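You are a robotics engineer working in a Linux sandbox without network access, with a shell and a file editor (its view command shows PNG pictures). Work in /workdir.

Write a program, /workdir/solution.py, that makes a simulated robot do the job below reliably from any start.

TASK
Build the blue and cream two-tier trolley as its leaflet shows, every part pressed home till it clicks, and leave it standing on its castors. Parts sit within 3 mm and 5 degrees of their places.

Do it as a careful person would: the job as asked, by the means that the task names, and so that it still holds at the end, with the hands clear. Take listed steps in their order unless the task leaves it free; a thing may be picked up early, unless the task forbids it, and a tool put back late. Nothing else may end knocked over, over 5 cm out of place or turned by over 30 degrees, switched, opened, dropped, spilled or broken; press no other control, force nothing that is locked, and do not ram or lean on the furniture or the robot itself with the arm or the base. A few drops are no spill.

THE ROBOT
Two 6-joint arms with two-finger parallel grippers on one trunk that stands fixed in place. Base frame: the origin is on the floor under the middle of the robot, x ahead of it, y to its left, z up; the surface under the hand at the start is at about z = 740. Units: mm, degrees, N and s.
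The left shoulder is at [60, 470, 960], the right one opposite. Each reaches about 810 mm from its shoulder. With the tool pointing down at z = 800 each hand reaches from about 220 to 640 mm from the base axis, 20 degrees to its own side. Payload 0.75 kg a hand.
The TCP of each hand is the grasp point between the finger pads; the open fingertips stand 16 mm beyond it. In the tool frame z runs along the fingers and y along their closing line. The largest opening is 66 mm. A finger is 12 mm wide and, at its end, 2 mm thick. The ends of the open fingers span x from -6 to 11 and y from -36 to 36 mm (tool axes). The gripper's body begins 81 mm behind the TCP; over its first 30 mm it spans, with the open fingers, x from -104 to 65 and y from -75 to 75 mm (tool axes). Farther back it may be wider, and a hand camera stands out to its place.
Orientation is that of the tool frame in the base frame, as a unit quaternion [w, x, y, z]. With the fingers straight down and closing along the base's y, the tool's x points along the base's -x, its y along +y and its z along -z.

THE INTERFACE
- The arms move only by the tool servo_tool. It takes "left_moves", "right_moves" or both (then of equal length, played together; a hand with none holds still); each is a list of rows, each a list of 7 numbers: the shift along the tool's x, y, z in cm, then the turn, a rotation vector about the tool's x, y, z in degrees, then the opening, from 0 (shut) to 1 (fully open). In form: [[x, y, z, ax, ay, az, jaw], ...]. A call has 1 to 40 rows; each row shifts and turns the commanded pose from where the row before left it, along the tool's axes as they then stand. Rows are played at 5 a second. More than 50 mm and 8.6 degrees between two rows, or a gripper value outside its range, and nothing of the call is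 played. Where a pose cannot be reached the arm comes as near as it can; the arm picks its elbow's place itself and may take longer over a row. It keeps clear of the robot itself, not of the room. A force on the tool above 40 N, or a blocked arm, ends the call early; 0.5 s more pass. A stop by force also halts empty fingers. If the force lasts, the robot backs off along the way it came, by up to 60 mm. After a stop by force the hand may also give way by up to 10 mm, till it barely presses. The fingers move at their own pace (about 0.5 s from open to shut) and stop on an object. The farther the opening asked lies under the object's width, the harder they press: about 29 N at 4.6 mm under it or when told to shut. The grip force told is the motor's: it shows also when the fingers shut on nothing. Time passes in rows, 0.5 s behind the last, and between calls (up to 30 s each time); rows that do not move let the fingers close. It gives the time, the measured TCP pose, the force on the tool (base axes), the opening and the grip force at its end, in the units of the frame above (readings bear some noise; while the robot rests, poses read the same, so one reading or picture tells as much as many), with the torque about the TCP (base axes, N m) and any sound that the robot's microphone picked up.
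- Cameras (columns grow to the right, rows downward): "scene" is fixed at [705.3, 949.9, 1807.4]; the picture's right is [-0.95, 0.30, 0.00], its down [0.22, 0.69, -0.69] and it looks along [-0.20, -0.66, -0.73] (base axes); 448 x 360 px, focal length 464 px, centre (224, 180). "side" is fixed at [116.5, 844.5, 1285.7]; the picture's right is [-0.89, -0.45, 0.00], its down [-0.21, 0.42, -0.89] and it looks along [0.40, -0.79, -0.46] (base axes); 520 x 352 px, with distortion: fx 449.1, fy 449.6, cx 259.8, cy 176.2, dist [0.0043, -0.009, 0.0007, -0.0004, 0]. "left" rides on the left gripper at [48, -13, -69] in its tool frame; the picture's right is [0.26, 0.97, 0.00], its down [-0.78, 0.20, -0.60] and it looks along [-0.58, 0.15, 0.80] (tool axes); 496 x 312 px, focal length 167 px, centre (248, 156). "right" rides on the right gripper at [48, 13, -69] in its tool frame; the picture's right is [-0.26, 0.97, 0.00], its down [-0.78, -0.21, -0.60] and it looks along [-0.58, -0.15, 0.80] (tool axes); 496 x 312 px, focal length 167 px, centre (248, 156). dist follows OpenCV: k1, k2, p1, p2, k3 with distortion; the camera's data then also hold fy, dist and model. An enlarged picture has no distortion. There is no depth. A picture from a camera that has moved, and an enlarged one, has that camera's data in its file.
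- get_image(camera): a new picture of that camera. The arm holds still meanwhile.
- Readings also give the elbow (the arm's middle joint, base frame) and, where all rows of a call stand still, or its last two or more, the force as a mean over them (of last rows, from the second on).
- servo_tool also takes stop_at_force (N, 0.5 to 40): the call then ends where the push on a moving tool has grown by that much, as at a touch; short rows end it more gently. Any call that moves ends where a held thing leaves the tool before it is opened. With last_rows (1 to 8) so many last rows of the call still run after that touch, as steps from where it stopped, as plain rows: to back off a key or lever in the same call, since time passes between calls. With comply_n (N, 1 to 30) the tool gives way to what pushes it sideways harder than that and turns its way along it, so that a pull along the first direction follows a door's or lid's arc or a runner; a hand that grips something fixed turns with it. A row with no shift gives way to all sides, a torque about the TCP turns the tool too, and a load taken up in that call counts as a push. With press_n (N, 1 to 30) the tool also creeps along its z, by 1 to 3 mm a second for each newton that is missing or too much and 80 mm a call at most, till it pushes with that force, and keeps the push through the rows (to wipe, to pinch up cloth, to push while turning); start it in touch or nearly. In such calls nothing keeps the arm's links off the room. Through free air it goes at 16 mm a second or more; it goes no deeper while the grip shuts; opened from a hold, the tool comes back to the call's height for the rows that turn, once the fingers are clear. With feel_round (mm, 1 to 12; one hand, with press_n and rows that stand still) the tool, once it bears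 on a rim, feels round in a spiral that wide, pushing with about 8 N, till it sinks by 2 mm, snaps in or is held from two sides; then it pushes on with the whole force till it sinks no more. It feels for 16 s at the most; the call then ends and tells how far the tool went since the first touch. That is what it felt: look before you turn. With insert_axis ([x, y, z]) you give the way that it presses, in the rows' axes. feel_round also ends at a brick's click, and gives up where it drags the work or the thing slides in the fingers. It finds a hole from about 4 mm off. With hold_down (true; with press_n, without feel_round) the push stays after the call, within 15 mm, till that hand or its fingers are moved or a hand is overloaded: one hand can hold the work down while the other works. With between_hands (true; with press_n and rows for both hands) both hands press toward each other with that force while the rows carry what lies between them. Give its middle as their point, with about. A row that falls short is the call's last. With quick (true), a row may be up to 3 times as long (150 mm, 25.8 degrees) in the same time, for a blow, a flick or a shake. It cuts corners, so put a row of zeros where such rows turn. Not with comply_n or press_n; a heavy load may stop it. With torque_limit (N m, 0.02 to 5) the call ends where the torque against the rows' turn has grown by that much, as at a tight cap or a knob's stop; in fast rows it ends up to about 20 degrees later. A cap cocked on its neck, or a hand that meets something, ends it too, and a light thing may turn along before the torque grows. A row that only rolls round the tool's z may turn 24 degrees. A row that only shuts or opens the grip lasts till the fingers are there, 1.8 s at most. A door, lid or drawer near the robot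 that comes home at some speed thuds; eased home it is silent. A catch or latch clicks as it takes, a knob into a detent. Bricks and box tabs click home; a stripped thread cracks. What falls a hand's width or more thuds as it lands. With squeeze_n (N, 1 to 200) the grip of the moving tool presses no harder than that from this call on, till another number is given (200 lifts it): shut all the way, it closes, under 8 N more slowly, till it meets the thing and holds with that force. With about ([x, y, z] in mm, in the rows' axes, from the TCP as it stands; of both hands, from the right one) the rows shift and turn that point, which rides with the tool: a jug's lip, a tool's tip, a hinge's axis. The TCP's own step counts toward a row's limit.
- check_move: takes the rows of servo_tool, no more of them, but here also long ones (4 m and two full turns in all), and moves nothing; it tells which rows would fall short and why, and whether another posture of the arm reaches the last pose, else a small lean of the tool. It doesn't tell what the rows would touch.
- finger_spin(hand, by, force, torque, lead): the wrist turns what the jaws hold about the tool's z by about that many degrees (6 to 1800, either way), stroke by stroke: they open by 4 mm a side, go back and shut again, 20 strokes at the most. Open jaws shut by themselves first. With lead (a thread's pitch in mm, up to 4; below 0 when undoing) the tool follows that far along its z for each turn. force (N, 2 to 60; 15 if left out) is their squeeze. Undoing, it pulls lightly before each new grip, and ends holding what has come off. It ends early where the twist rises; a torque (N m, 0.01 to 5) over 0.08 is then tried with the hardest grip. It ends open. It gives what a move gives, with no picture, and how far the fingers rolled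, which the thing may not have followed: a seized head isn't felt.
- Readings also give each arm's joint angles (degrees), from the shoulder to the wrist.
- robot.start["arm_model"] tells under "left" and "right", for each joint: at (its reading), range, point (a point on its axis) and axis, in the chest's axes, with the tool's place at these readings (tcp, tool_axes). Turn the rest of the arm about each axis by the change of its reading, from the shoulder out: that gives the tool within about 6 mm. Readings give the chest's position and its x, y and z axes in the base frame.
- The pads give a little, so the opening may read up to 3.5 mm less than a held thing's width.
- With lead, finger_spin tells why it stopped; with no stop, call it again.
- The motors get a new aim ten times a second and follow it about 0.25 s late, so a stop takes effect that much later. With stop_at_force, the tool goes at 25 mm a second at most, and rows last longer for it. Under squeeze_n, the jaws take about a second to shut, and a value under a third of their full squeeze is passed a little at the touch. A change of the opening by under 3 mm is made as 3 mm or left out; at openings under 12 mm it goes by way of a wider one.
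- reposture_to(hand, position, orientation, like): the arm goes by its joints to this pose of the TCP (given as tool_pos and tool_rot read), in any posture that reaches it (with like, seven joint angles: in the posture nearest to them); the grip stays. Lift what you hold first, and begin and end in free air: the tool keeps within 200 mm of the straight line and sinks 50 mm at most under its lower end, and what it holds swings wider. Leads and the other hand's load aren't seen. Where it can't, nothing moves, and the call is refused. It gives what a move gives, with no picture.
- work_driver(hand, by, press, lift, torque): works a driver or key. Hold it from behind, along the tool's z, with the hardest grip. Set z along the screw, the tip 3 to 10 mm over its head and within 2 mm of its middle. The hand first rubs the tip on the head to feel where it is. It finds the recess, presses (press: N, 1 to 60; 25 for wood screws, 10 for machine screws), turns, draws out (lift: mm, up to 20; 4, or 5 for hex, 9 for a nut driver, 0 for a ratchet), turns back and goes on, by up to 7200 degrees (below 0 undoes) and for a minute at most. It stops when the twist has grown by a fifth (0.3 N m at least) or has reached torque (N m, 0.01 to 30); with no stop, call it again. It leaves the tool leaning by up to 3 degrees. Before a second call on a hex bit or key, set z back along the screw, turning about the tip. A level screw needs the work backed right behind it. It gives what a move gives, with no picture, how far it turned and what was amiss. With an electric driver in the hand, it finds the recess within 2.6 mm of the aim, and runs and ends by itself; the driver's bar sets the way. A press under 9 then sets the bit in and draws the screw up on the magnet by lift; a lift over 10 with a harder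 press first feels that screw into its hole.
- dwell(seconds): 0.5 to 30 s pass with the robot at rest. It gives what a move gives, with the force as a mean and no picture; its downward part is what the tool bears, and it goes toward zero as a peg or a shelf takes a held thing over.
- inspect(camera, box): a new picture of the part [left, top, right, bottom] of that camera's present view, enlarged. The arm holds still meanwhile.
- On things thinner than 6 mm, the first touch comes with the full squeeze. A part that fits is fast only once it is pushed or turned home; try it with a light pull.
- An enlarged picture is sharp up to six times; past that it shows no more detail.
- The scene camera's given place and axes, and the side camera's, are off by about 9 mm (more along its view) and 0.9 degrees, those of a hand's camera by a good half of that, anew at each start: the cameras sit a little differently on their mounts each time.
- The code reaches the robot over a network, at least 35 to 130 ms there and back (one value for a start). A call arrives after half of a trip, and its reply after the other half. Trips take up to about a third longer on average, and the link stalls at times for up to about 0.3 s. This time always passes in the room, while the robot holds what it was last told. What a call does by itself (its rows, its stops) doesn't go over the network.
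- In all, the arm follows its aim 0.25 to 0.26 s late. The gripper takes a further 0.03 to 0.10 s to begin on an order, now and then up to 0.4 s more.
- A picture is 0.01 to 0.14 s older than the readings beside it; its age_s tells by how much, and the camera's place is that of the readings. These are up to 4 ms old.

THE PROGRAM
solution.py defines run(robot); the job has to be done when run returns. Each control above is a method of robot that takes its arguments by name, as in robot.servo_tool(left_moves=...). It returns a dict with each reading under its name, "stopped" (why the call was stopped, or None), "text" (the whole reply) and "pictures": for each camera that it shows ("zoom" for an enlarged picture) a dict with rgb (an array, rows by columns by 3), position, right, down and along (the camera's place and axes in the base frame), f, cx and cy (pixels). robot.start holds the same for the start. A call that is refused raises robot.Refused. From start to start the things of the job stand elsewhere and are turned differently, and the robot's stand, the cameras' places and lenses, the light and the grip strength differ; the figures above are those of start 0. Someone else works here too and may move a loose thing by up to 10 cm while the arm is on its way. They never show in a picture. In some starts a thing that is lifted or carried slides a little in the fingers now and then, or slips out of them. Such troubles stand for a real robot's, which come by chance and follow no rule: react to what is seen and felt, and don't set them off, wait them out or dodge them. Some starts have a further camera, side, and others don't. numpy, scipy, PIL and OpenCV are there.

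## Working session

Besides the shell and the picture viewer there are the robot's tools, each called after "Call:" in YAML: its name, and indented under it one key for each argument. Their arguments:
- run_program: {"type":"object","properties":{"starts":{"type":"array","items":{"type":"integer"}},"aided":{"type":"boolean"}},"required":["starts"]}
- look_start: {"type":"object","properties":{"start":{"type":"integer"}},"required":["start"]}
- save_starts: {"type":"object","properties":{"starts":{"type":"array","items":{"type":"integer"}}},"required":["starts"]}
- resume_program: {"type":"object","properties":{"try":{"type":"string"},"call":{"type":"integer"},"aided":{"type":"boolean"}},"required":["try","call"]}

Start 0 reads:
t: 0.0
left_tool_pos: [330.6, 125.3, 1032.7]
left_tool_rot: [-0.008, 0.001, 1.0, 0.008]
left_ft_force: [0.6, -0.2, 1.2]
left_ft_torque: [0.01, 0.02, 0.0]
left_grip_width: 66.0
left_gripper_force: 0.2
left_joint angles: [51.8, 16.6, 0.0, 73.1, 0.2, 91.6, 51.6]
left_elbow: [148.1, 357.7, 1230.9]
right_tool_pos: [335.3, -109.6, 1037.6]
right_tool_rot: [-0.007, -0.004, 1.0, -0.01]
right_ft_force: [0.1, 0.0, 0.2]
right_ft_torque: [0.03, 0.0, -0.01]
right_grip_width: 66.0
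right_gripper_force: 0.0
right_joint angles: [52.6, 20.0, 0.0, 66.9, 0.0, 94.4, 52.2]
right_elbow: [156.1, -344.0, 1221.0]
chest position: [-0.2, -0.1, 960.1]
chest axes: [[1.0, 0.0, 0.0], [0.0, 1.0, 0.0], [0.0, 0.0, 1.0]]
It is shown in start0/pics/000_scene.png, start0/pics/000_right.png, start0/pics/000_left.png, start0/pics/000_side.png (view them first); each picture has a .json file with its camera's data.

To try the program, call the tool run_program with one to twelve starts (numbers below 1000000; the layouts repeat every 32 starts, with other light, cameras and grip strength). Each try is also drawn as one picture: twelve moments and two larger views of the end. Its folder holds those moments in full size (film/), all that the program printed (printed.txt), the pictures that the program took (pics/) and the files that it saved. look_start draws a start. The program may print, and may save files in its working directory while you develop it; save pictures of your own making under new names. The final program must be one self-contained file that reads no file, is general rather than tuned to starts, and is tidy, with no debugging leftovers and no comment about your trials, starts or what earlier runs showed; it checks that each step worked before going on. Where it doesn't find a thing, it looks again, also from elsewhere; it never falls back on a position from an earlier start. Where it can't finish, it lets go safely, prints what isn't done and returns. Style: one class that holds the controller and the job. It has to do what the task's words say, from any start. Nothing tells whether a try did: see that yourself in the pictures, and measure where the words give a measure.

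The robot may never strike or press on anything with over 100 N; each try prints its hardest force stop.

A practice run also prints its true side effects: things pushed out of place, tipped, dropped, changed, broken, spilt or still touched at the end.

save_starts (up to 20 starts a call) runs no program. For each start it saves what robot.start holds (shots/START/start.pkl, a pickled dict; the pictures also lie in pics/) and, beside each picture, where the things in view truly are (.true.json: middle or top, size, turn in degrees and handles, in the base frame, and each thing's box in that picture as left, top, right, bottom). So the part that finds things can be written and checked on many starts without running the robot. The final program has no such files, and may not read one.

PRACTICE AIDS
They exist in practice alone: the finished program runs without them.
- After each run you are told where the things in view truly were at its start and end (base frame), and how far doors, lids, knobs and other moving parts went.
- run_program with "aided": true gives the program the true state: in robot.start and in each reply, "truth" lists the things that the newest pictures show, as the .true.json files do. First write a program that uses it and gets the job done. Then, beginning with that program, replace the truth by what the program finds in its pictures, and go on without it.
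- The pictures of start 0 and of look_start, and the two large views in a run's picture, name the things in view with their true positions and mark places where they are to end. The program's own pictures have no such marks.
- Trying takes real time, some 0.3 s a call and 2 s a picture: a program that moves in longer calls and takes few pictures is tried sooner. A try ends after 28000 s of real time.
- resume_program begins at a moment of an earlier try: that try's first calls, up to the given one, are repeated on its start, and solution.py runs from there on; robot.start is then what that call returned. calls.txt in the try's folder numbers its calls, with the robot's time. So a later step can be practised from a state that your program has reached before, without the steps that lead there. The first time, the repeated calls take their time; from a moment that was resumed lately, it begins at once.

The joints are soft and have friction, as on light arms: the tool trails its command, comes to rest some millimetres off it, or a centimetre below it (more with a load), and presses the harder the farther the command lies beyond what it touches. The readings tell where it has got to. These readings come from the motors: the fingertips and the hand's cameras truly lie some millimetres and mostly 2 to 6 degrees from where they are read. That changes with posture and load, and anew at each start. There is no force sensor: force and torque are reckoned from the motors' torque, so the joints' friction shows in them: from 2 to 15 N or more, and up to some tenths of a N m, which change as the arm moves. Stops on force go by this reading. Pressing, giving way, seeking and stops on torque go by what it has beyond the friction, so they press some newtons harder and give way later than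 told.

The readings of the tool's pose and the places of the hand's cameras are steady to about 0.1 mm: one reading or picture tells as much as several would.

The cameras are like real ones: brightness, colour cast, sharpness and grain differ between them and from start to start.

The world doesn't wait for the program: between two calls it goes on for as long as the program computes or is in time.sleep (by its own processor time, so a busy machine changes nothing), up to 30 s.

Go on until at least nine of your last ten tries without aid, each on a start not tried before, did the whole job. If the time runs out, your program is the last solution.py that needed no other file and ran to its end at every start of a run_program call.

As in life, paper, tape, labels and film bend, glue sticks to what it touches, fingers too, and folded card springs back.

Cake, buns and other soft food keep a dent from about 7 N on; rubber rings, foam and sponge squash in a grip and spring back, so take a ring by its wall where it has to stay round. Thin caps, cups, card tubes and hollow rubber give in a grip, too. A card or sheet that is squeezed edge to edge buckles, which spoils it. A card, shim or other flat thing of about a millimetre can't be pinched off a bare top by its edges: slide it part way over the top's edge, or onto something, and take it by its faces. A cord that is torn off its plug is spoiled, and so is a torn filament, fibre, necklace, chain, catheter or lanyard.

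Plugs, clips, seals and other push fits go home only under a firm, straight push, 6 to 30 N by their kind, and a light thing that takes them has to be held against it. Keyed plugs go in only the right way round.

```bash
cd /workdir; ls -laR . | head -60; cat start0/pics/*.json; nproc; free -g; python3 -V
```

```text
.:
total 16
drwxr-xr-x  4 agent agent 4096 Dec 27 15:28 .
drwxr-xr-x 22 root  root  4096 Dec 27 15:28 ..
drwxr-xr-x  2 agent agent 4096 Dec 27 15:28 pics
drwxr-xr-x  3 agent agent 4096 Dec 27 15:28 start0

./pics:
total 8
drwxr-xr-x 2 agent agent 4096 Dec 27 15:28 .
drwxr-xr-x 4 agent agent 4096 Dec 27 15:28 ..

./start0:
total 12
drwxr-xr-x 3 agent agent 4096 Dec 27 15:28 .
drwxr-xr-x 4 agent agent 4096 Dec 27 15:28 ..
drwxr-xr-x 2 agent agent 4096 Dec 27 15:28 pics

./start0/pics:
total 1036
drwxr-xr-x 2 agent agent   4096 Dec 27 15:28 .
drwxr-xr-x 3 agent agent   4096 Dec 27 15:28 ..
-rw-r--r-- 1 agent agent    196 Jan  1  1970 000_left.json
-rw-r--r-- 1 agent agent 219349 Jan  1  1970 000_left.png
-rw-r--r-- 1 agent agent    198 Jan  1  1970 000_right.json
-rw-r--r-- 1 agent agent 268864 Jan  1  1970 000_right.png
-rw-r--r-- 1 agent agent    196 Jan  1  1970 000_scene.json
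-rw-r--r-- 1 agent agent 252398 Jan  1  1970 000_scene.png
-rw-r--r-- 1 agent agent    275 Jan  1  1970 000_side.json
-rw-r--r-- 1 agent agent 290789 Jan  1  1970 000_side.png
{"position": [283.7, 110.9, 1103.0], "right": [-0.2531, 0.9672, 0.0192], "down": [0.7861, 0.1942, 0.5868], "along": [0.5639, 0.1636, -0.8095], "f": 166.9, "cx": 248.0, "cy": 156.0, "age_s": 0.037}{"position": [287.3, -95.4, 1108.3], "right": [0.2496, 0.9681, -0.0223], "down": [0.7858, -0.1891, 0.5888], "along": [0.5659, -0.1645, -0.8079], "f": 166.9, "cx": 248.0, "cy": 156.0, "age_s": 0.019}{"position": [705.3, 949.9, 1807.4], "right": [-0.9549, 0.2968, 0.0], "down": [0.2156, 0.6938, -0.6872], "along": [-0.2039, -0.6562, -0.7265], "f": 464.3, "cx": 224.0, "cy": 180.0, "age_s": 0.039}{"position": [116.5, 844.5, 1285.7], "right": [-0.8948, -0.4465, 0.0], "down": [-0.2076, 0.4159, -0.8854], "along": [0.3954, -0.7922, -0.4648], "f": 449.1, "cx": 259.8, "cy": 176.2, "fy": 449.6, "dist": [0.0043, -0.009, 0.0007, -0.0004, 0], "model": "radial", "age_s": 0.015}2
               total        used        free      shared  buff/cache   available
Mem:               3           0           3           0           0           3
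Swap:              0           0           0
Python 3.13.15
```

View /workdir/start0/pics/000_scene.png

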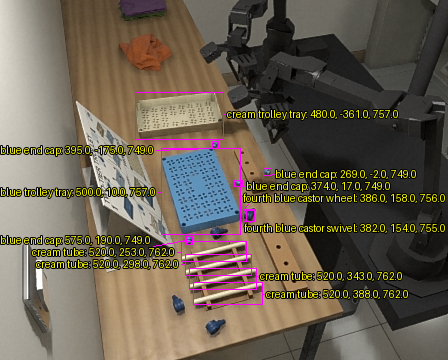

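View /workdir/start0/pics/000_right.png

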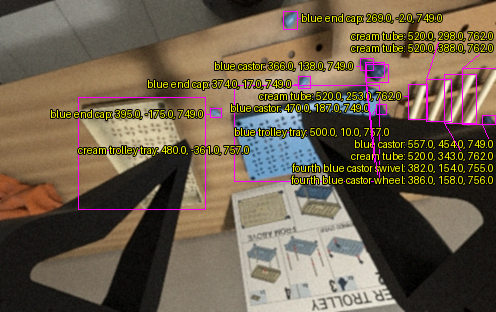

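View /workdir/start0/pics/000_left.png

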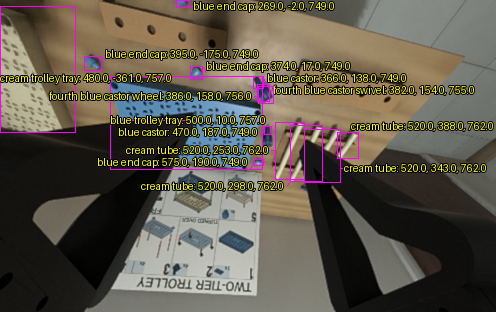

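View /workdir/start0/pics/000_side.png

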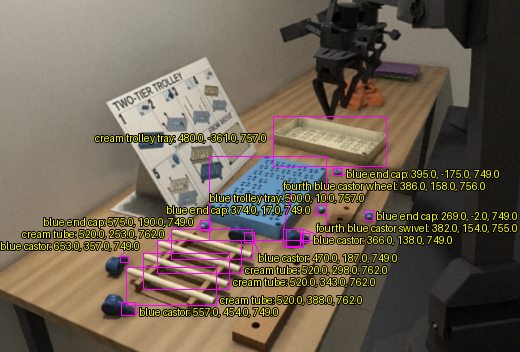

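Call:
save_starts:
  starts: [0,1,2,3,4,5,6,7,8,9,10,11,12,13,14,15,16,17,18,19]

```text
shots/0: start.pkl, pics/000_scene.true.json, pics/000_right.true.json, pics/000_left.true.json, pics/000_side.true.json
shots/1: start.pkl, pics/000_scene.true.json, pics/000_right.true.json, pics/000_left.true.json, pics/000_side.true.json
shots/2: start.pkl, pics/000_scene.true.json, pics/000_right.true.json, pics/000_left.true.json, pics/000_side.true.json
shots/3: start.pkl, pics/000_scene.true.json, pics/000_right.true.json, pics/000_left.true.json, pics/000_side.true.json
shots/4: start.pkl, pics/000_scene.true.json, pics/000_right.true.json, pics/000_left.true.json, pics/000_side.true.json
shots/5: start.pkl, pics/000_scene.true.json, pics/000_right.true.json, pics/000_left.true.json, pics/000_side.true.json
shots/6: start.pkl, pics/000_scene.true.json, pics/000_right.true.json, pics/000_left.true.json, pics/000_side.true.json
shots/7: start.pkl, pics/000_scene.true.json, pics/000_right.true.json, pics/000_left.true.json, pics/000_side.true.json
shots/8: start.pkl, pics/000_scene.true.json, pics/000_right.true.json, pics/000_left.true.json, pics/000_side.true.json
shots/9: start.pkl, pics/000_scene.true.json, pics/000_right.true.json, pics/000_left.true.json, pics/000_side.true.json
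shots/10: start.pkl, pics/000_scene.true.json, pics/000_right.true.json, pics/000_left.true.json, pics/000_side.true.json
shots/11: start.pkl, pics/000_scene.true.json, pics/000_right.true.json, pics/000_left.true.json, pics/000_side.true.json
shots/12: start.pkl, pics/000_scene.true.json, pics/000_right.true.json, pics/000_left.true.json, pics/000_side.true.json
shots/13: start.pkl, pics/000_scene.true.json, pics/000_right.true.json, pics/000_left.true.json, pics/000_side.true.json
shots/14: start.pkl, pics/000_scene.true.json, pics/000_right.true.json, pics/000_left.true.json, pics/000_side.true.json
shots/15: start.pkl, pics/000_scene.true.json, pics/000_right.true.json, pics/000_left.true.json, pics/000_side.true.json
shots/16: start.pkl, pics/000_scene.true.json, pics/000_right.true.json, pics/000_left.true.json, pics/000_side.true.json
shots/17: start.pkl, pics/000_scene.true.json, pics/000_right.true.json, pics/000_left.true.json, pics/000_side.true.json
shots/18: start.pkl, pics/000_scene.true.json, pics/000_right.true.json, pics/000_left.true.json, pics/000_side.true.json
shots/19: start.pkl, pics/000_scene.true.json, pics/000_right.true.json, pics/000_left.true.json, pics/000_side.true.json
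```

```bash
cd /workdir; cat > solution.py <<'E'
import numpy as np
from PIL import Image
def run(robot):
    s=robot.start
    for k,v in s.items():
        if k not in('pictures',): print(k,v)
    print({k:(list(v.keys()),v['rgb'].shape) for k,v in s['pictures'].items()})
    for i,(cam,box) in enumerate([('side',[100,50,280,230]),('side',[100,50,190,140]),('side',[170,50,260,140]),('side',[130,120,220,210]),('side',[190,110,280,200]),('right',[230,180,390,312]),('left',[110,160,270,300]),('scene',[150,140,260,240]),('scene',[160,230,270,340]),('scene',[230,140,310,300]),('scene',[130,80,230,150])]):
        r=robot.inspect(camera=cam,box=box)
        print(r['text'])
        print({k:(v if k!='rgb' else v.shape) for k,v in r['pictures']['zoom'].items()})
E
```

```text
(no output)
```

Call:
run_program:
  starts: [0]
  aided: true

```text
start 0: the program ran to its end; ended at 1 s after 11 calls; force stops 0; side effects: none; picture: runs/002_start0/film.png
truly, at the start (base frame, mm): blue trolley tray middle [500.0, 10.0, 757.0], turned -90.0 degrees; blue castor middle [653.0, 357.0, 749.0], turned -80.0 degrees; blue castor middle [557.0, 454.0, 749.0], turned -161.0 degrees; blue castor middle [470.0, 187.0, 749.0], turned -168.0 degrees; blue castor middle [366.0, 138.0, 749.0], turned -135.0 degrees; cream tube middle [520.0, 388.0, 762.0], turned -90.0 degrees; cream tube middle [520.0, 343.0, 762.0], turned -90.0 degrees; cream tube middle [520.0, 298.0, 762.0], turned -90.0 degrees; cream tube middle [520.0, 253.0, 762.0], turned -90.0 degrees; cream trolley tray middle [480.0, -361.0, 757.0], turned -6.0 degrees; blue end cap middle [575.0, 190.0, 749.0], turned 80.0 degrees; blue end cap middle [374.0, 17.0, 749.0], turned -43.0 degrees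; blue end cap middle [395.0, -175.0, 749.0], turned 48.0 degrees; blue end cap middle [269.0, -2.0, 749.0], turned 119.0 degrees; fourth blue castor swivel middle [382.0, 154.0, 755.0], turned to 0.3 degrees (shut 0.0, open 360.0); fourth blue castor wheel middle [386.0, 158.0, 756.0], turned to -2.8 degrees (shut 0.0, open 360.0)
truly, at the end (base frame, mm): blue trolley tray middle [500.0, 10.0, 757.0], turned -90.0 degrees; blue castor middle [653.0, 357.0, 749.0], turned -80.0 degrees; blue castor middle [557.0, 454.0, 749.0], turned -161.0 degrees; blue castor middle [470.0, 187.0, 749.0], turned -168.0 degrees; blue castor middle [366.0, 138.0, 749.0], turned -135.0 degrees; cream tube middle [520.0, 388.0, 762.0], turned -90.0 degrees; cream tube middle [520.0, 343.0, 762.0], turned -90.0 degrees; cream tube middle [520.0, 298.0, 762.0], turned -90.0 degrees; cream tube middle [520.0, 253.0, 762.0], turned -90.0 degrees; cream trolley tray middle [480.0, -361.0, 757.0], turned -6.0 degrees; blue end cap middle [575.0, 190.0, 749.0], turned 80.0 degrees; blue end cap middle [374.0, 17.0, 749.0], turned -43.0 degrees; blue end cap middle [395.0, -175.0, 749.0], turned 48.0 degrees; blue end cap middle [269.0, -2.0, 749.0], turned 119.0 degrees; fourth blue castor swivel middle [382.0, 154.0, 755.0], turned to 0.3 degrees (shut 0.0, open 360.0); fourth blue castor wheel middle [386.0, 158.0, 756.0], turned to -2.8 degrees (shut 0.0, open 360.0)
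truly, parts that move: fourth blue castor swivel turns from 0 (shut) to 360 (open) degrees: 0.3 at the start, 0.3 to 0.3 on the way, 0.3 at the end; fourth blue castor wheel turns from 0 (shut) to 360 (open) degrees: -2.8 at the start, -2.8 to -2.8 on the way, -2.8 at the end
8]), 'f': 1762.8, 'cx': 435.6, 'cy': 494.8, 'age_s': 0.014, 'rgb': (353, 520, 3)}
3.93 times; it has an f, cx and cy of its own
{'position': array([ 116.5,  844.5, 1285.7]), 'right': array([-0.8948, -0.4465,  0.    ]), 'down': array([-0.2076,  0.4159, -0.8854]), 'along': array([ 0.3954, -0.7922, -0.4648]), 'f': 1762.8, 'cx': 592.6, 'cy': 220.4, 'age_s': 0.041, 'rgb': (353, 520, 3)}
3.93 times; it has an f, cx and cy of its own
{'position': array([ 116.5,  844.5, 1285.7]), 'right': array([-0.8948, -0.4465,  0.    ]), 'down': array([-0.2076,  0.4159, -0.8854]), 'along': array([ 0.3954, -0.7922, -0.4648]), 'f': 1762.8, 'cx': 357.2, 'cy': 259.6, 'age_s': 0.034, 'rgb': (353, 520, 3)}
2.36 times; it has an f, cx and cy of its own
{'position': array([ 287.4,  -95.3, 1108.2]), 'right': array([ 0.2496,  0.9681, -0.0214]), 'down': array([ 0.7855, -0.1896,  0.5891]), 'along': array([ 0.5663, -0.1639, -0.8077]), 'f': 394.5, 'cx': 101.5, 'cy': -56.7, 'age_s': 0.041, 'rgb': (312, 496, 3)}
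2.23 times; it has an f, cx and cy of its own
{'position': array([ 283.1,  110.6, 1103.1]), 'right': array([-0.2531,  0.9672,  0.0177]), 'down': array([0.7875, 0.1954, 0.5846]), 'along': array([ 0.562 ,  0.162 , -0.8112]), 'f': 372.0, 'cx': 377.3, 'cy': -8.9, 'age_s': 0.039, 'rgb': (312, 496, 3)}
3.60 times; it has an f, cx and cy of its own
{'position': array([ 705.3,  949.9, 1807.4]), 'right': array([-0.9549,  0.2968,  0.    ]), 'down': array([ 0.2156,  0.6938, -0.6872]), 'along': array([-0.2039, -0.6562, -0.7265]), 'f': 1671.5, 'cx': 292.4, 'cy': 144.0, 'age_s': 0.033, 'rgb': (360, 448, 3)}
3.27 times; it has an f, cx and cy of its own
{'position': array([ 705.3,  949.9, 1807.4]), 'right': array([-0.9549,  0.2968,  0.    ]), 'down': array([ 0.2156,  0.6938, -0.6872]), 'along': array([-0.2039, -0.6562, -0.7265]), 'f': 1519.5, 'cx': 253.5, 'cy': -163.6, 'age_s': 0.036, 'rgb': (360, 448, 3)}
2.25 times; it has an f, cx and cy of its own
{'position': array([ 705.3,  949.9, 1807.4]), 'right': array([-0.9549,  0.2968,  0.    ]), 'down': array([ 0.2156,  0.6938, -0.6872]), 'along': array([-0.2039, -0.6562, -0.7265]), 'f': 1044.7, 'cx': 120.5, 'cy': 90.0, 'age_s': 0.039, 'rgb': (360, 448, 3)}
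4.48 times; it has an f, cx and cy of its own
{'position': array([ 705.3,  949.9, 1807.4]), 'right': array([-0.9549,  0.2968,  0.    ]), 'down': array([ 0.2156,  0.6938, -0.6872]), 'along': array([-0.2039, -0.6562, -0.7265]), 'f': 2080.1, 'cx': 421.1, 'cy': 471.2, 'age_s': 0.032, 'rgb': (360, 448, 3)}
```

```bash
cd /workdir; ls -R runs | head -80; cat runs/002_start0/printed.txt | head -60; cat shots/0/pics/000_scene.true.json; cat runs/002_start0/calls.txt
```

```text
runs:
002_start0

runs/002_start0:
calls.txt
film
film.png
pics
printed.txt
solution.py

runs/002_start0/film:
00_0s.png
01_0s.png
02_0s.png
03_0s.png
04_0s.png
05_0s.png
06_1s.png
07_1s.png
08_1s.png
09_1s.png
10_1s.png
11_1s.png

runs/002_start0/pics:
000_left.json
000_left.png
000_right.json
000_right.png
000_scene.json
000_scene.png
000_side.json
000_side.png
001_zoom.json
001_zoom.png
002_zoom.json
002_zoom.png
003_zoom.json
003_zoom.png
004_zoom.json
004_zoom.png
005_zoom.json
005_zoom.png
006_zoom.json
006_zoom.png
007_zoom.json
007_zoom.png
008_zoom.json
008_zoom.png
009_zoom.json
009_zoom.png
010_zoom.json
010_zoom.png
011_zoom.json
011_zoom.png
stopped None
text t: 0.0
left_tool_pos: [330.6, 125.3, 1032.7]
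left_tool_rot: [-0.008, 0.001, 1.0, 0.008]
left_ft_force: [0.6, -0.2, 1.2]
left_ft_torque: [0.01, 0.02, 0.0]
left_grip_width: 66.0
left_gripper_force: 0.2
left_joint angles: [51.8, 16.6, 0.0, 73.1, 0.2, 91.6, 51.6]
left_elbow: [148.1, 357.7, 1230.9]
right_tool_pos: [335.3, -109.6, 1037.6]
right_tool_rot: [-0.007, -0.004, 1.0, -0.01]
right_ft_force: [0.1, 0.0, 0.2]
right_ft_torque: [0.03, 0.0, -0.01]
right_grip_width: 66.0
right_gripper_force: 0.0
right_joint angles: [52.6, 20.0, 0.0, 66.9, 0.0, 94.4, 52.2]
right_elbow: [156.1, -344.0, 1221.0]
chest position: [-0.2, -0.1, 960.1]
chest axes: [[1.0, 0.0, 0.0], [0.0, 1.0, 0.0], [0.0, 0.0, 1.0]]
t 0.0
left_tool_pos [330.6, 125.3, 1032.7]
left_tool_rot [-0.008, 0.001, 1.0, 0.008]
left_ft_force [0.6, -0.2, 1.2]
left_ft_torque [0.01, 0.02, 0.0]
left_grip_width 66.0
left_gripper_force 0.2
left_joint angles [51.8, 16.6, 0.0, 73.1, 0.2, 91.6, 51.6]
left_elbow [148.1, 357.7, 1230.9]
right_tool_pos [335.3, -109.6, 1037.6]
right_tool_rot [-0.007, -0.004, 1.0, -0.01]
right_ft_force [0.1, 0.0, 0.2]
right_ft_torque [0.03, 0.0, -0.01]
right_grip_width 66.0
right_gripper_force 0.0
right_joint angles [52.6, 20.0, 0.0, 66.9, 0.0, 94.4, 52.2]
right_elbow [156.1, -344.0, 1221.0]
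chest position [-0.2, -0.1, 960.1]
chest axes [[1.0, 0.0, 0.0], [0.0, 1.0, 0.0], [0.0, 0.0, 1.0]]
truth [{'name': 'blue trolley tray', 'centre': [500.0, 10.0, 757.0], 'size': [298.0, 177.0, 34.0], 'yaw': -90.0, 'tilt': 180, 'foot_top_z': [740.0, 774.0]}, {'name': 'blue castor', 'centre': [653.0, 357.0, 749.0], 'size': [16.0, 16.0, 18.0], 'yaw': -80.0, 'tilt': 59, 'foot_top_z': [738.0, 761.0]}, {'name': 'blue castor', 'centre': [557.0, 454.0, 749.0], 'size': [16.0, 16.0, 18.0], 'yaw': -161.0, 'tilt': 59, 'foot_top_z': [738.0, 761.0]}, {'name': 'blue castor', 'centre': [470.0, 187.0, 749.0], 'size': [16.0, 16.0, 18.0], 'yaw': -168.0, 'tilt': 59, 'foot_top_z': [738.0, 761.0]}, {'name': 'blue castor', 'centre': [366.0, 138.0, 749.0], 'size': [16.0, 16.0, 18.0], 'yaw': -135.0, 'tilt': 59, 'foot_top_z': [738.0, 761.0]}, {'name': 'cream tube', 'centre': [520.0, 388.0, 762.0], 'size': [12.0, 12.0, 180.0], 'yaw': -90.0, 'tilt': 90, 'foot_top_z': [755.0, 769.0]}, {'name': 'cream tube', 'centre': [520.0, 343.0, 762.0], 'size': [12.0, 12.0, 180.0], 'yaw': -90.0, 'tilt': 90, 'foot_top_z': [755.0, 769.0]}, {'name': 'cream tube', 'centre': [520.0, 298.0, 762.0], 'size': [12.0, 12.0, 180.0], 'yaw': -90.0, 'tilt': 90, 'foot_top_z': [755.0, 769.0]}, {'name': 'cream tube', 'centre': [520.0, 253.0, 762.0], 'size': [12.0, 12.0, 180.0], 'yaw': -90.0, 'tilt': 90, 'foot_top_z': [755.0, 769.0]}, {'name': 'cream trolley tray', 'centre': [480.0, -361.0, 757.0], 'size': [298.0, 177.0, 34.0], 'yaw': -6.0, 'tilt': 0, 'foot_top_z': [740.0, 774.0]}, {'name': 'blue end cap', 'centre': [575.0, 190.0, 749.0], 'size': [18.0, 18.0, 22.0], 'yaw': 80.0, 'tilt': 90, 'foot_top_z': [740.0, 758.0]}, {'name': 'blue end cap', 'centre': [374.0, 17.0, 749.0], 'size': [18.0, 18.0, 22.0], 'yaw': -43.0, 'tilt': 90, 'foot_top_z':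 [740.0, 758.0]}, {'name': 'blue end cap', 'centre': [395.0, -175.0, 749.0], 'size': [18.0, 18.0, 22.0], 'yaw': 48.0, 'tilt': 90, 'foot_top_z': [740.0, 758.0]}, {'name': 'blue end cap', 'centre': [269.0, -2.0, 749.0], 'size': [18.0, 18.0, 22.0], 'yaw': 119.0, 'tilt': 90, 'foot_top_z': [740.0, 758.0]}, {'name': 'fourth blue castor swivel', 'centre': [382.0, 154.0, 755.0], 'moves': 'turns', 'axis': [0.6, 0.61, 0.52], 'pivot': [370.0, 142.0, 752.0], 'now': 0.3, 'shut_open': [0.0, 360.0]}, {'name': 'fourth blue castor wheel', 'centre': [386.0, 158.0, 756.0], 'moves': 'turns', 'axis': [0.71, -0.7, 0.0], 'pivot': [386.0, 158.0, 756.0], 'now': -2.8, 'shut_open': [0.0, 360.0]}]
arm_model {'left': {'at': [51.82, 16.57, 0.0, 73.08, 0.2, 91.64, 51.62], 'range': [[-175.0, 175.0], [-104.0, 70.0], [0.0, 0.0], [2.0, 178.0], [-175.0, 175.0], [-105.0, 126.0], [-175.0, 175.0]], 'point': [[60.0, 470.0, -48.0], [60.0, 470.0, 0.0], [60.0, 470.0, 0.0], [148.2, 357.9, 270.6], [271.8, 200.7, 271.8], [333.6, 122.1, 272.4], [331.9, 123.7, 167.7]], 'axis': [[0.0, 0.0, -1.0], [0.7861, 0.6182, 0.0], [0.0, 0.0, 0.0], [0.7861, 0.6182, 0.0], [-0.6181, 0.786, -0.0062], [0.7861, 0.6181, -0.0034], [0.0165, -0.0155, 0.9997]], 'slides': [False, False, False, False, False, False, False], 'tcp': [330.4, 125.2, 72.7], 'tool_axes': [[-0.9999, 0.0026, 0.0158], [0.0028, 0.9999, 0.0155], [-0.0157, 0.0155, -0.9998]]}, 'right': {'at': [52.64, 20.04, 0.0, 66.94, 0.02, 94.41, 52.23], 'range': [[-175.0, 175.0], [-104.0, 70.0], [0.0, 0.0], [2.0, 178.0], [-175.0, 175.0], [-105.0, 126.0], [-175.0, 175.0]], 'point': [[60.0, -470.0, -48.1], [60.0, -470.0, 0.0], [60.0, -470.0, 0.0], [156.3, -343.8, 261.4], [277.5, -185.1, 272.0], [338.1, -105.7, 277.3], [336.5, -107.7, 172.5]], 'axis': [[0.0, 0.0, 1.0], [-0.7949, 0.6068, 0.0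], [0.0, 0.0, 0.0], [-0.7949, 0.6068, 0.0], [0.6059, 0.7938, 0.0527], [-0.7949, 0.6067, 0.0003], [-0.015, -0.0191, -0.9997]], 'slides': [False, False, False, False, False, False, False], 'tcp': [335.2, -109.5, 77.6], 'tool_axes': [[-0.9999, -0.0064, 0.0143], [-0.0067, 0.9998, -0.019], [-0.0142, -0.0191, -0.9997]]}}
{'scene': (['position', 'right', 'down', 'along', 'f', 'cx', 'cy', 'age_s', 'rgb'], (360, 448, 3)), 'right': (['position', 'right', 'down', 'along', 'f', 'cx', 'cy', 'age_s', 'rgb'], (312, 496, 3)), 'left': (['position', 'right', 'down', 'along', 'f', 'cx', 'cy', 'age_s', 'rgb'], (312, 496, 3)), 'side': (['position', 'right', 'down', 'along', 'f', 'cx', 'cy', 'fy', 'dist', 'model', 'age_s', 'rgb'], (352, 520, 3))}
1.96 times; it has an f, cx and cy of its own
{'position': array([ 116.5,  844.5, 1285.7]), 'right': array([-0.8948, -0.4465,  0.    ]), 'down': array([-0.2076,  0.4159, -0.8854]), 'along': array([ 0.3954, -0.7922, -0.4648]), 'f': 881.8, 'cx': 396.8, 'cy': 247.5, 'age_s': 0.031, 'rgb': (353, 520, 3)}
3.93 times; it has an f, cx and cy of its own
{'position': array([ 116.5,  844.5, 1285.7]), 'right': array([-0.8948, -0.4465,  0.    ]), 'down': array([-0.2076,  0.4159, -0.8854]), 'along': array([ 0.3954, -0.7922, -0.4648]), 'f': 1762.8, 'cx': 710.2, 'cy': 494.8, 'age_s': 0.045, 'rgb': (353, 520, 3)}
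3.93 times; it has an f, cx and cy of its own
{'position': array([ 116.5,  844.5, 1285.7]), 'right': array([-0.8948, -0.4465,  0.    ]), 'down': array([-0.2076,  0.4159, -0.8854]), 'along': array([ 0.3954, -0.7922, -0.4648]), 'f': 1762.8, 'cx': 435.6, 'cy': 494.8, 'age_s': 0.014, 'rgb': (353, 520, 3)}
3.93 times; it has an f, cx and cy of its own
{'position': array([ 116.5,  844.5, 1285.7]), 'right': array([-0.8948, -0.4465,  0.    ]), 'down': array([-0.2076,  0.4159, -0.8854]), 'along': array([ 0.3954, -0.7922, -0.4648]), 'f': 1762.8, 'cx': 592.6, 'cy': 220.4, 'age_s': 0.041, 'rgb': (353, 520, 3)}
3.93 times; it has an f, cx and cy of its own
{'position': array([ 116.5,  844.5, 1285.7]), 'right': array([-0.8948, -0.4465,  0.    ]), 'down': array([-0.2076,  0.4159, -0.8854]), 'along': array([ 0.3954, -0.7922, -0.4648]), 'f': 1762.8, 'cx': 357.2, 'cy': 259.6, 'age_s': 0.034, 'rgb': (353, 520, 3)}
2.36 times; it has an f, cx and cy of its own
{'position': array([ 287.4,  -95.3, 1108.2]), 'right': array([ 0.2496,  0.9681, -0.0214]), 'down': array([ 0.7855, -0.1896,  0.5891]), 'along': array([ 0.5663, -0.1639, -0.8077]), 'f': 394.5, 'cx': 101.5, 'cy': -56.7, 'age_s': 0.041, 'rgb': (312, 496, 3)}
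2.23 times; it has an f, cx and cy of its own
{'position': array([ 283.1,  110.6, 1103.1]), 'right': array([-0.2531,  0.9672,  0.0177]), 'down': array([0.7875, 0.1954, 0.5846]), 'along': array([ 0.562 ,  0.162 , -0.8112]), 'f': 372.0, 'cx': 377.3, 'cy': -8.9, 'age_s': 0.039, 'rgb': (312, 496, 3)}
3.60 times; it has an f, cx and cy of its own
{'position': array([ 705.3,  949.9, 1807.4]), 'right': array([-0.9549,  0.2968,  0.    ]), 'down': array([ 0.2156,  0.6938, -0.6872]), 'along': array([-0.2039, -0.6562, -0.7265]), 'f': 1671.5, 'cx': 292.4, 'cy': 144.0, 'age_s': 0.033, 'rgb': (360, 448, 3)}
3.27 times; it has an f, cx and cy of its own
{'position': array([ 705.3,  949.9, 1807.4]), 'right': array([-0.9549,  0.2968,  0.    ]), 'down': array([ 0.2156,  0.6938, -0.6872]), 'along': array([-0.2039, -0.6562, -0.7265]), 'f': 1519.5, 'cx': 253.5, 'cy': -163.6, 'age_s': 0.036, 'rgb': (360, 448, 3)}
{"time_s": 0.0, "things": [{"name": "blue trolley tray", "centre": [500.0, 10.0, 757.0], "size": [298.0, 177.0, 34.0], "yaw": -90.0, "tilt": 180, "foot_top_z": [740.0, 774.0], "box": [161, 148, 240, 234]}, {"name": "blue castor", "centre": [653.0, 357.0, 749.0], "size": [16.0, 16.0, 18.0], "yaw": -80.0, "tilt": 59, "foot_top_z": [738.0, 761.0]}, {"name": "blue castor", "centre": [557.0, 454.0, 749.0], "size": [16.0, 16.0, 18.0], "yaw": -161.0, "tilt": 59, "foot_top_z": [738.0, 761.0]}, {"name": "blue castor", "centre": [470.0, 187.0, 749.0], "size": [16.0, 16.0, 18.0], "yaw": -168.0, "tilt": 59, "foot_top_z": [738.0, 761.0]}, {"name": "blue castor", "centre": [366.0, 138.0, 749.0], "size": [16.0, 16.0, 18.0], "yaw": -135.0, "tilt": 59, "foot_top_z": [738.0, 761.0]}, {"name": "cream tube", "centre": [520.0, 388.0, 762.0], "size": [12.0, 12.0, 180.0], "yaw": -90.0, "tilt": 90, "foot_top_z":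 [755.0, 769.0], "box": [193, 282, 262, 304]}, {"name": "cream tube", "centre": [520.0, 343.0, 762.0], "size": [12.0, 12.0, 180.0], "yaw": -90.0, "tilt": 90, "foot_top_z": [755.0, 769.0], "box": [189, 268, 256, 289]}, {"name": "cream tube", "centre": [520.0, 298.0, 762.0], "size": [12.0, 12.0, 180.0], "yaw": -90.0, "tilt": 90, "foot_top_z": [755.0, 769.0], "box": [185, 254, 251, 275]}, {"name": "cream tube", "centre": [520.0, 253.0, 762.0], "size": [12.0, 12.0, 180.0], "yaw": -90.0, "tilt": 90, "foot_top_z": [755.0, 769.0], "box": [181, 241, 246, 261]}, {"name": "cream trolley tray", "centre": [480.0, -361.0, 757.0], "size": [298.0, 177.0, 34.0], "yaw": -6.0, "tilt": 0, "foot_top_z": [740.0, 774.0], "box": [135, 92, 223, 139]}, {"name": "blue end cap", "centre": [575.0, 190.0, 749.0], "size": [18.0, 18.0, 22.0], "yaw": 80.0, "tilt": 90, "foot_top_z": [740.0, 758.0], "box": [186, 236, 192, 244]}, {"name": "blue end cap", "centre": [374.0, 17.0, 749.0], "size": [18.0, 18.0, 22.0], "yaw": -43.0, "tilt": 90, "foot_top_z": [740.0, 758.0], "box": [234, 180, 242, 186]}, {"name": "blue end cap", "centre": [395.0, -175.0, 749.0], "size": [18.0, 18.0, 22.0], "yaw": 48.0, "tilt": 90, "foot_top_z": [740.0, 758.0], "box": [212, 141, 218, 148]}, {"name": "blue end cap", "centre": [269.0, -2.0, 749.0], "size": [18.0, 18.0, 22.0], "yaw": 119.0, "tilt": 90, "foot_top_z": [740.0, 758.0], "box": [263, 168, 271, 175]}, {"name": "fourth blue castor swivel", "centre": [382.0, 154.0, 755.0], "moves": "turns", "axis": [0.6, 0.61, 0.52], "pivot": [370.0, 142.0, 752.0], "now": 0.3, "shut_open": [0.0, 360.0], "box": [246, 209, 254, 221]}, {"name": "fourth blue castor wheel", "centre": [386.0, 158.0, 756.0], "moves": "turns", "axis": [0.71, -0.7, 0.0], "pivot": [386.0, 158.0, 756.0], "now": -2.8, "shut_open":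 [0.0, 360.0], "box": [243, 210, 254, 221]}]}1 0.1 s inspect
2 0.1 s inspect
3 0.2 s inspect
4 0.3 s inspect
5 0.3 s inspect
6 0.4 s inspect
7 0.5 s inspect
8 0.5 s inspect
9 0.6 s inspect
10 0.7 s inspect
11 0.7 s inspect
```

```bash
cd /workdir; mkdir -p tmp; cat > mont.py <<'E'
import sys
from PIL import Image
def mont(files,out,cols=2,scale=1.0):
    ims=[Image.open(f).convert('RGB') for f in files]
    w=max(i.width for i in ims);h=max(i.height for i in ims)
    rows=(len(ims)+cols-1)//cols
    M=Image.new('RGB',(w*cols,h*rows))
    for k,i in enumerate(ims): M.paste(i,((k%cols)*w,(k//cols)*h))
    if scale!=1: M=M.resize((int(M.width*scale),int(M.height*scale)),Image.LANCZOS)
    M.save(out)
if __name__=='__main__':
    mont(sys.argv[4:],sys.argv[1],int(sys.argv[2]),float(sys.argv[3]))
E
P=runs/002_start0/pics; python3 mont.py tmp/a.png 2 1.5 $P/00[2-5]_zoom.png; python3 mont.py tmp/b.png 2 1.5 $P/00[1678]_zoom.png;  python3 mont.py tmp/c.png 2 1.5 $P/009_zoom.png $P/01[01]_zoom.png
```

```text
(no output)
```

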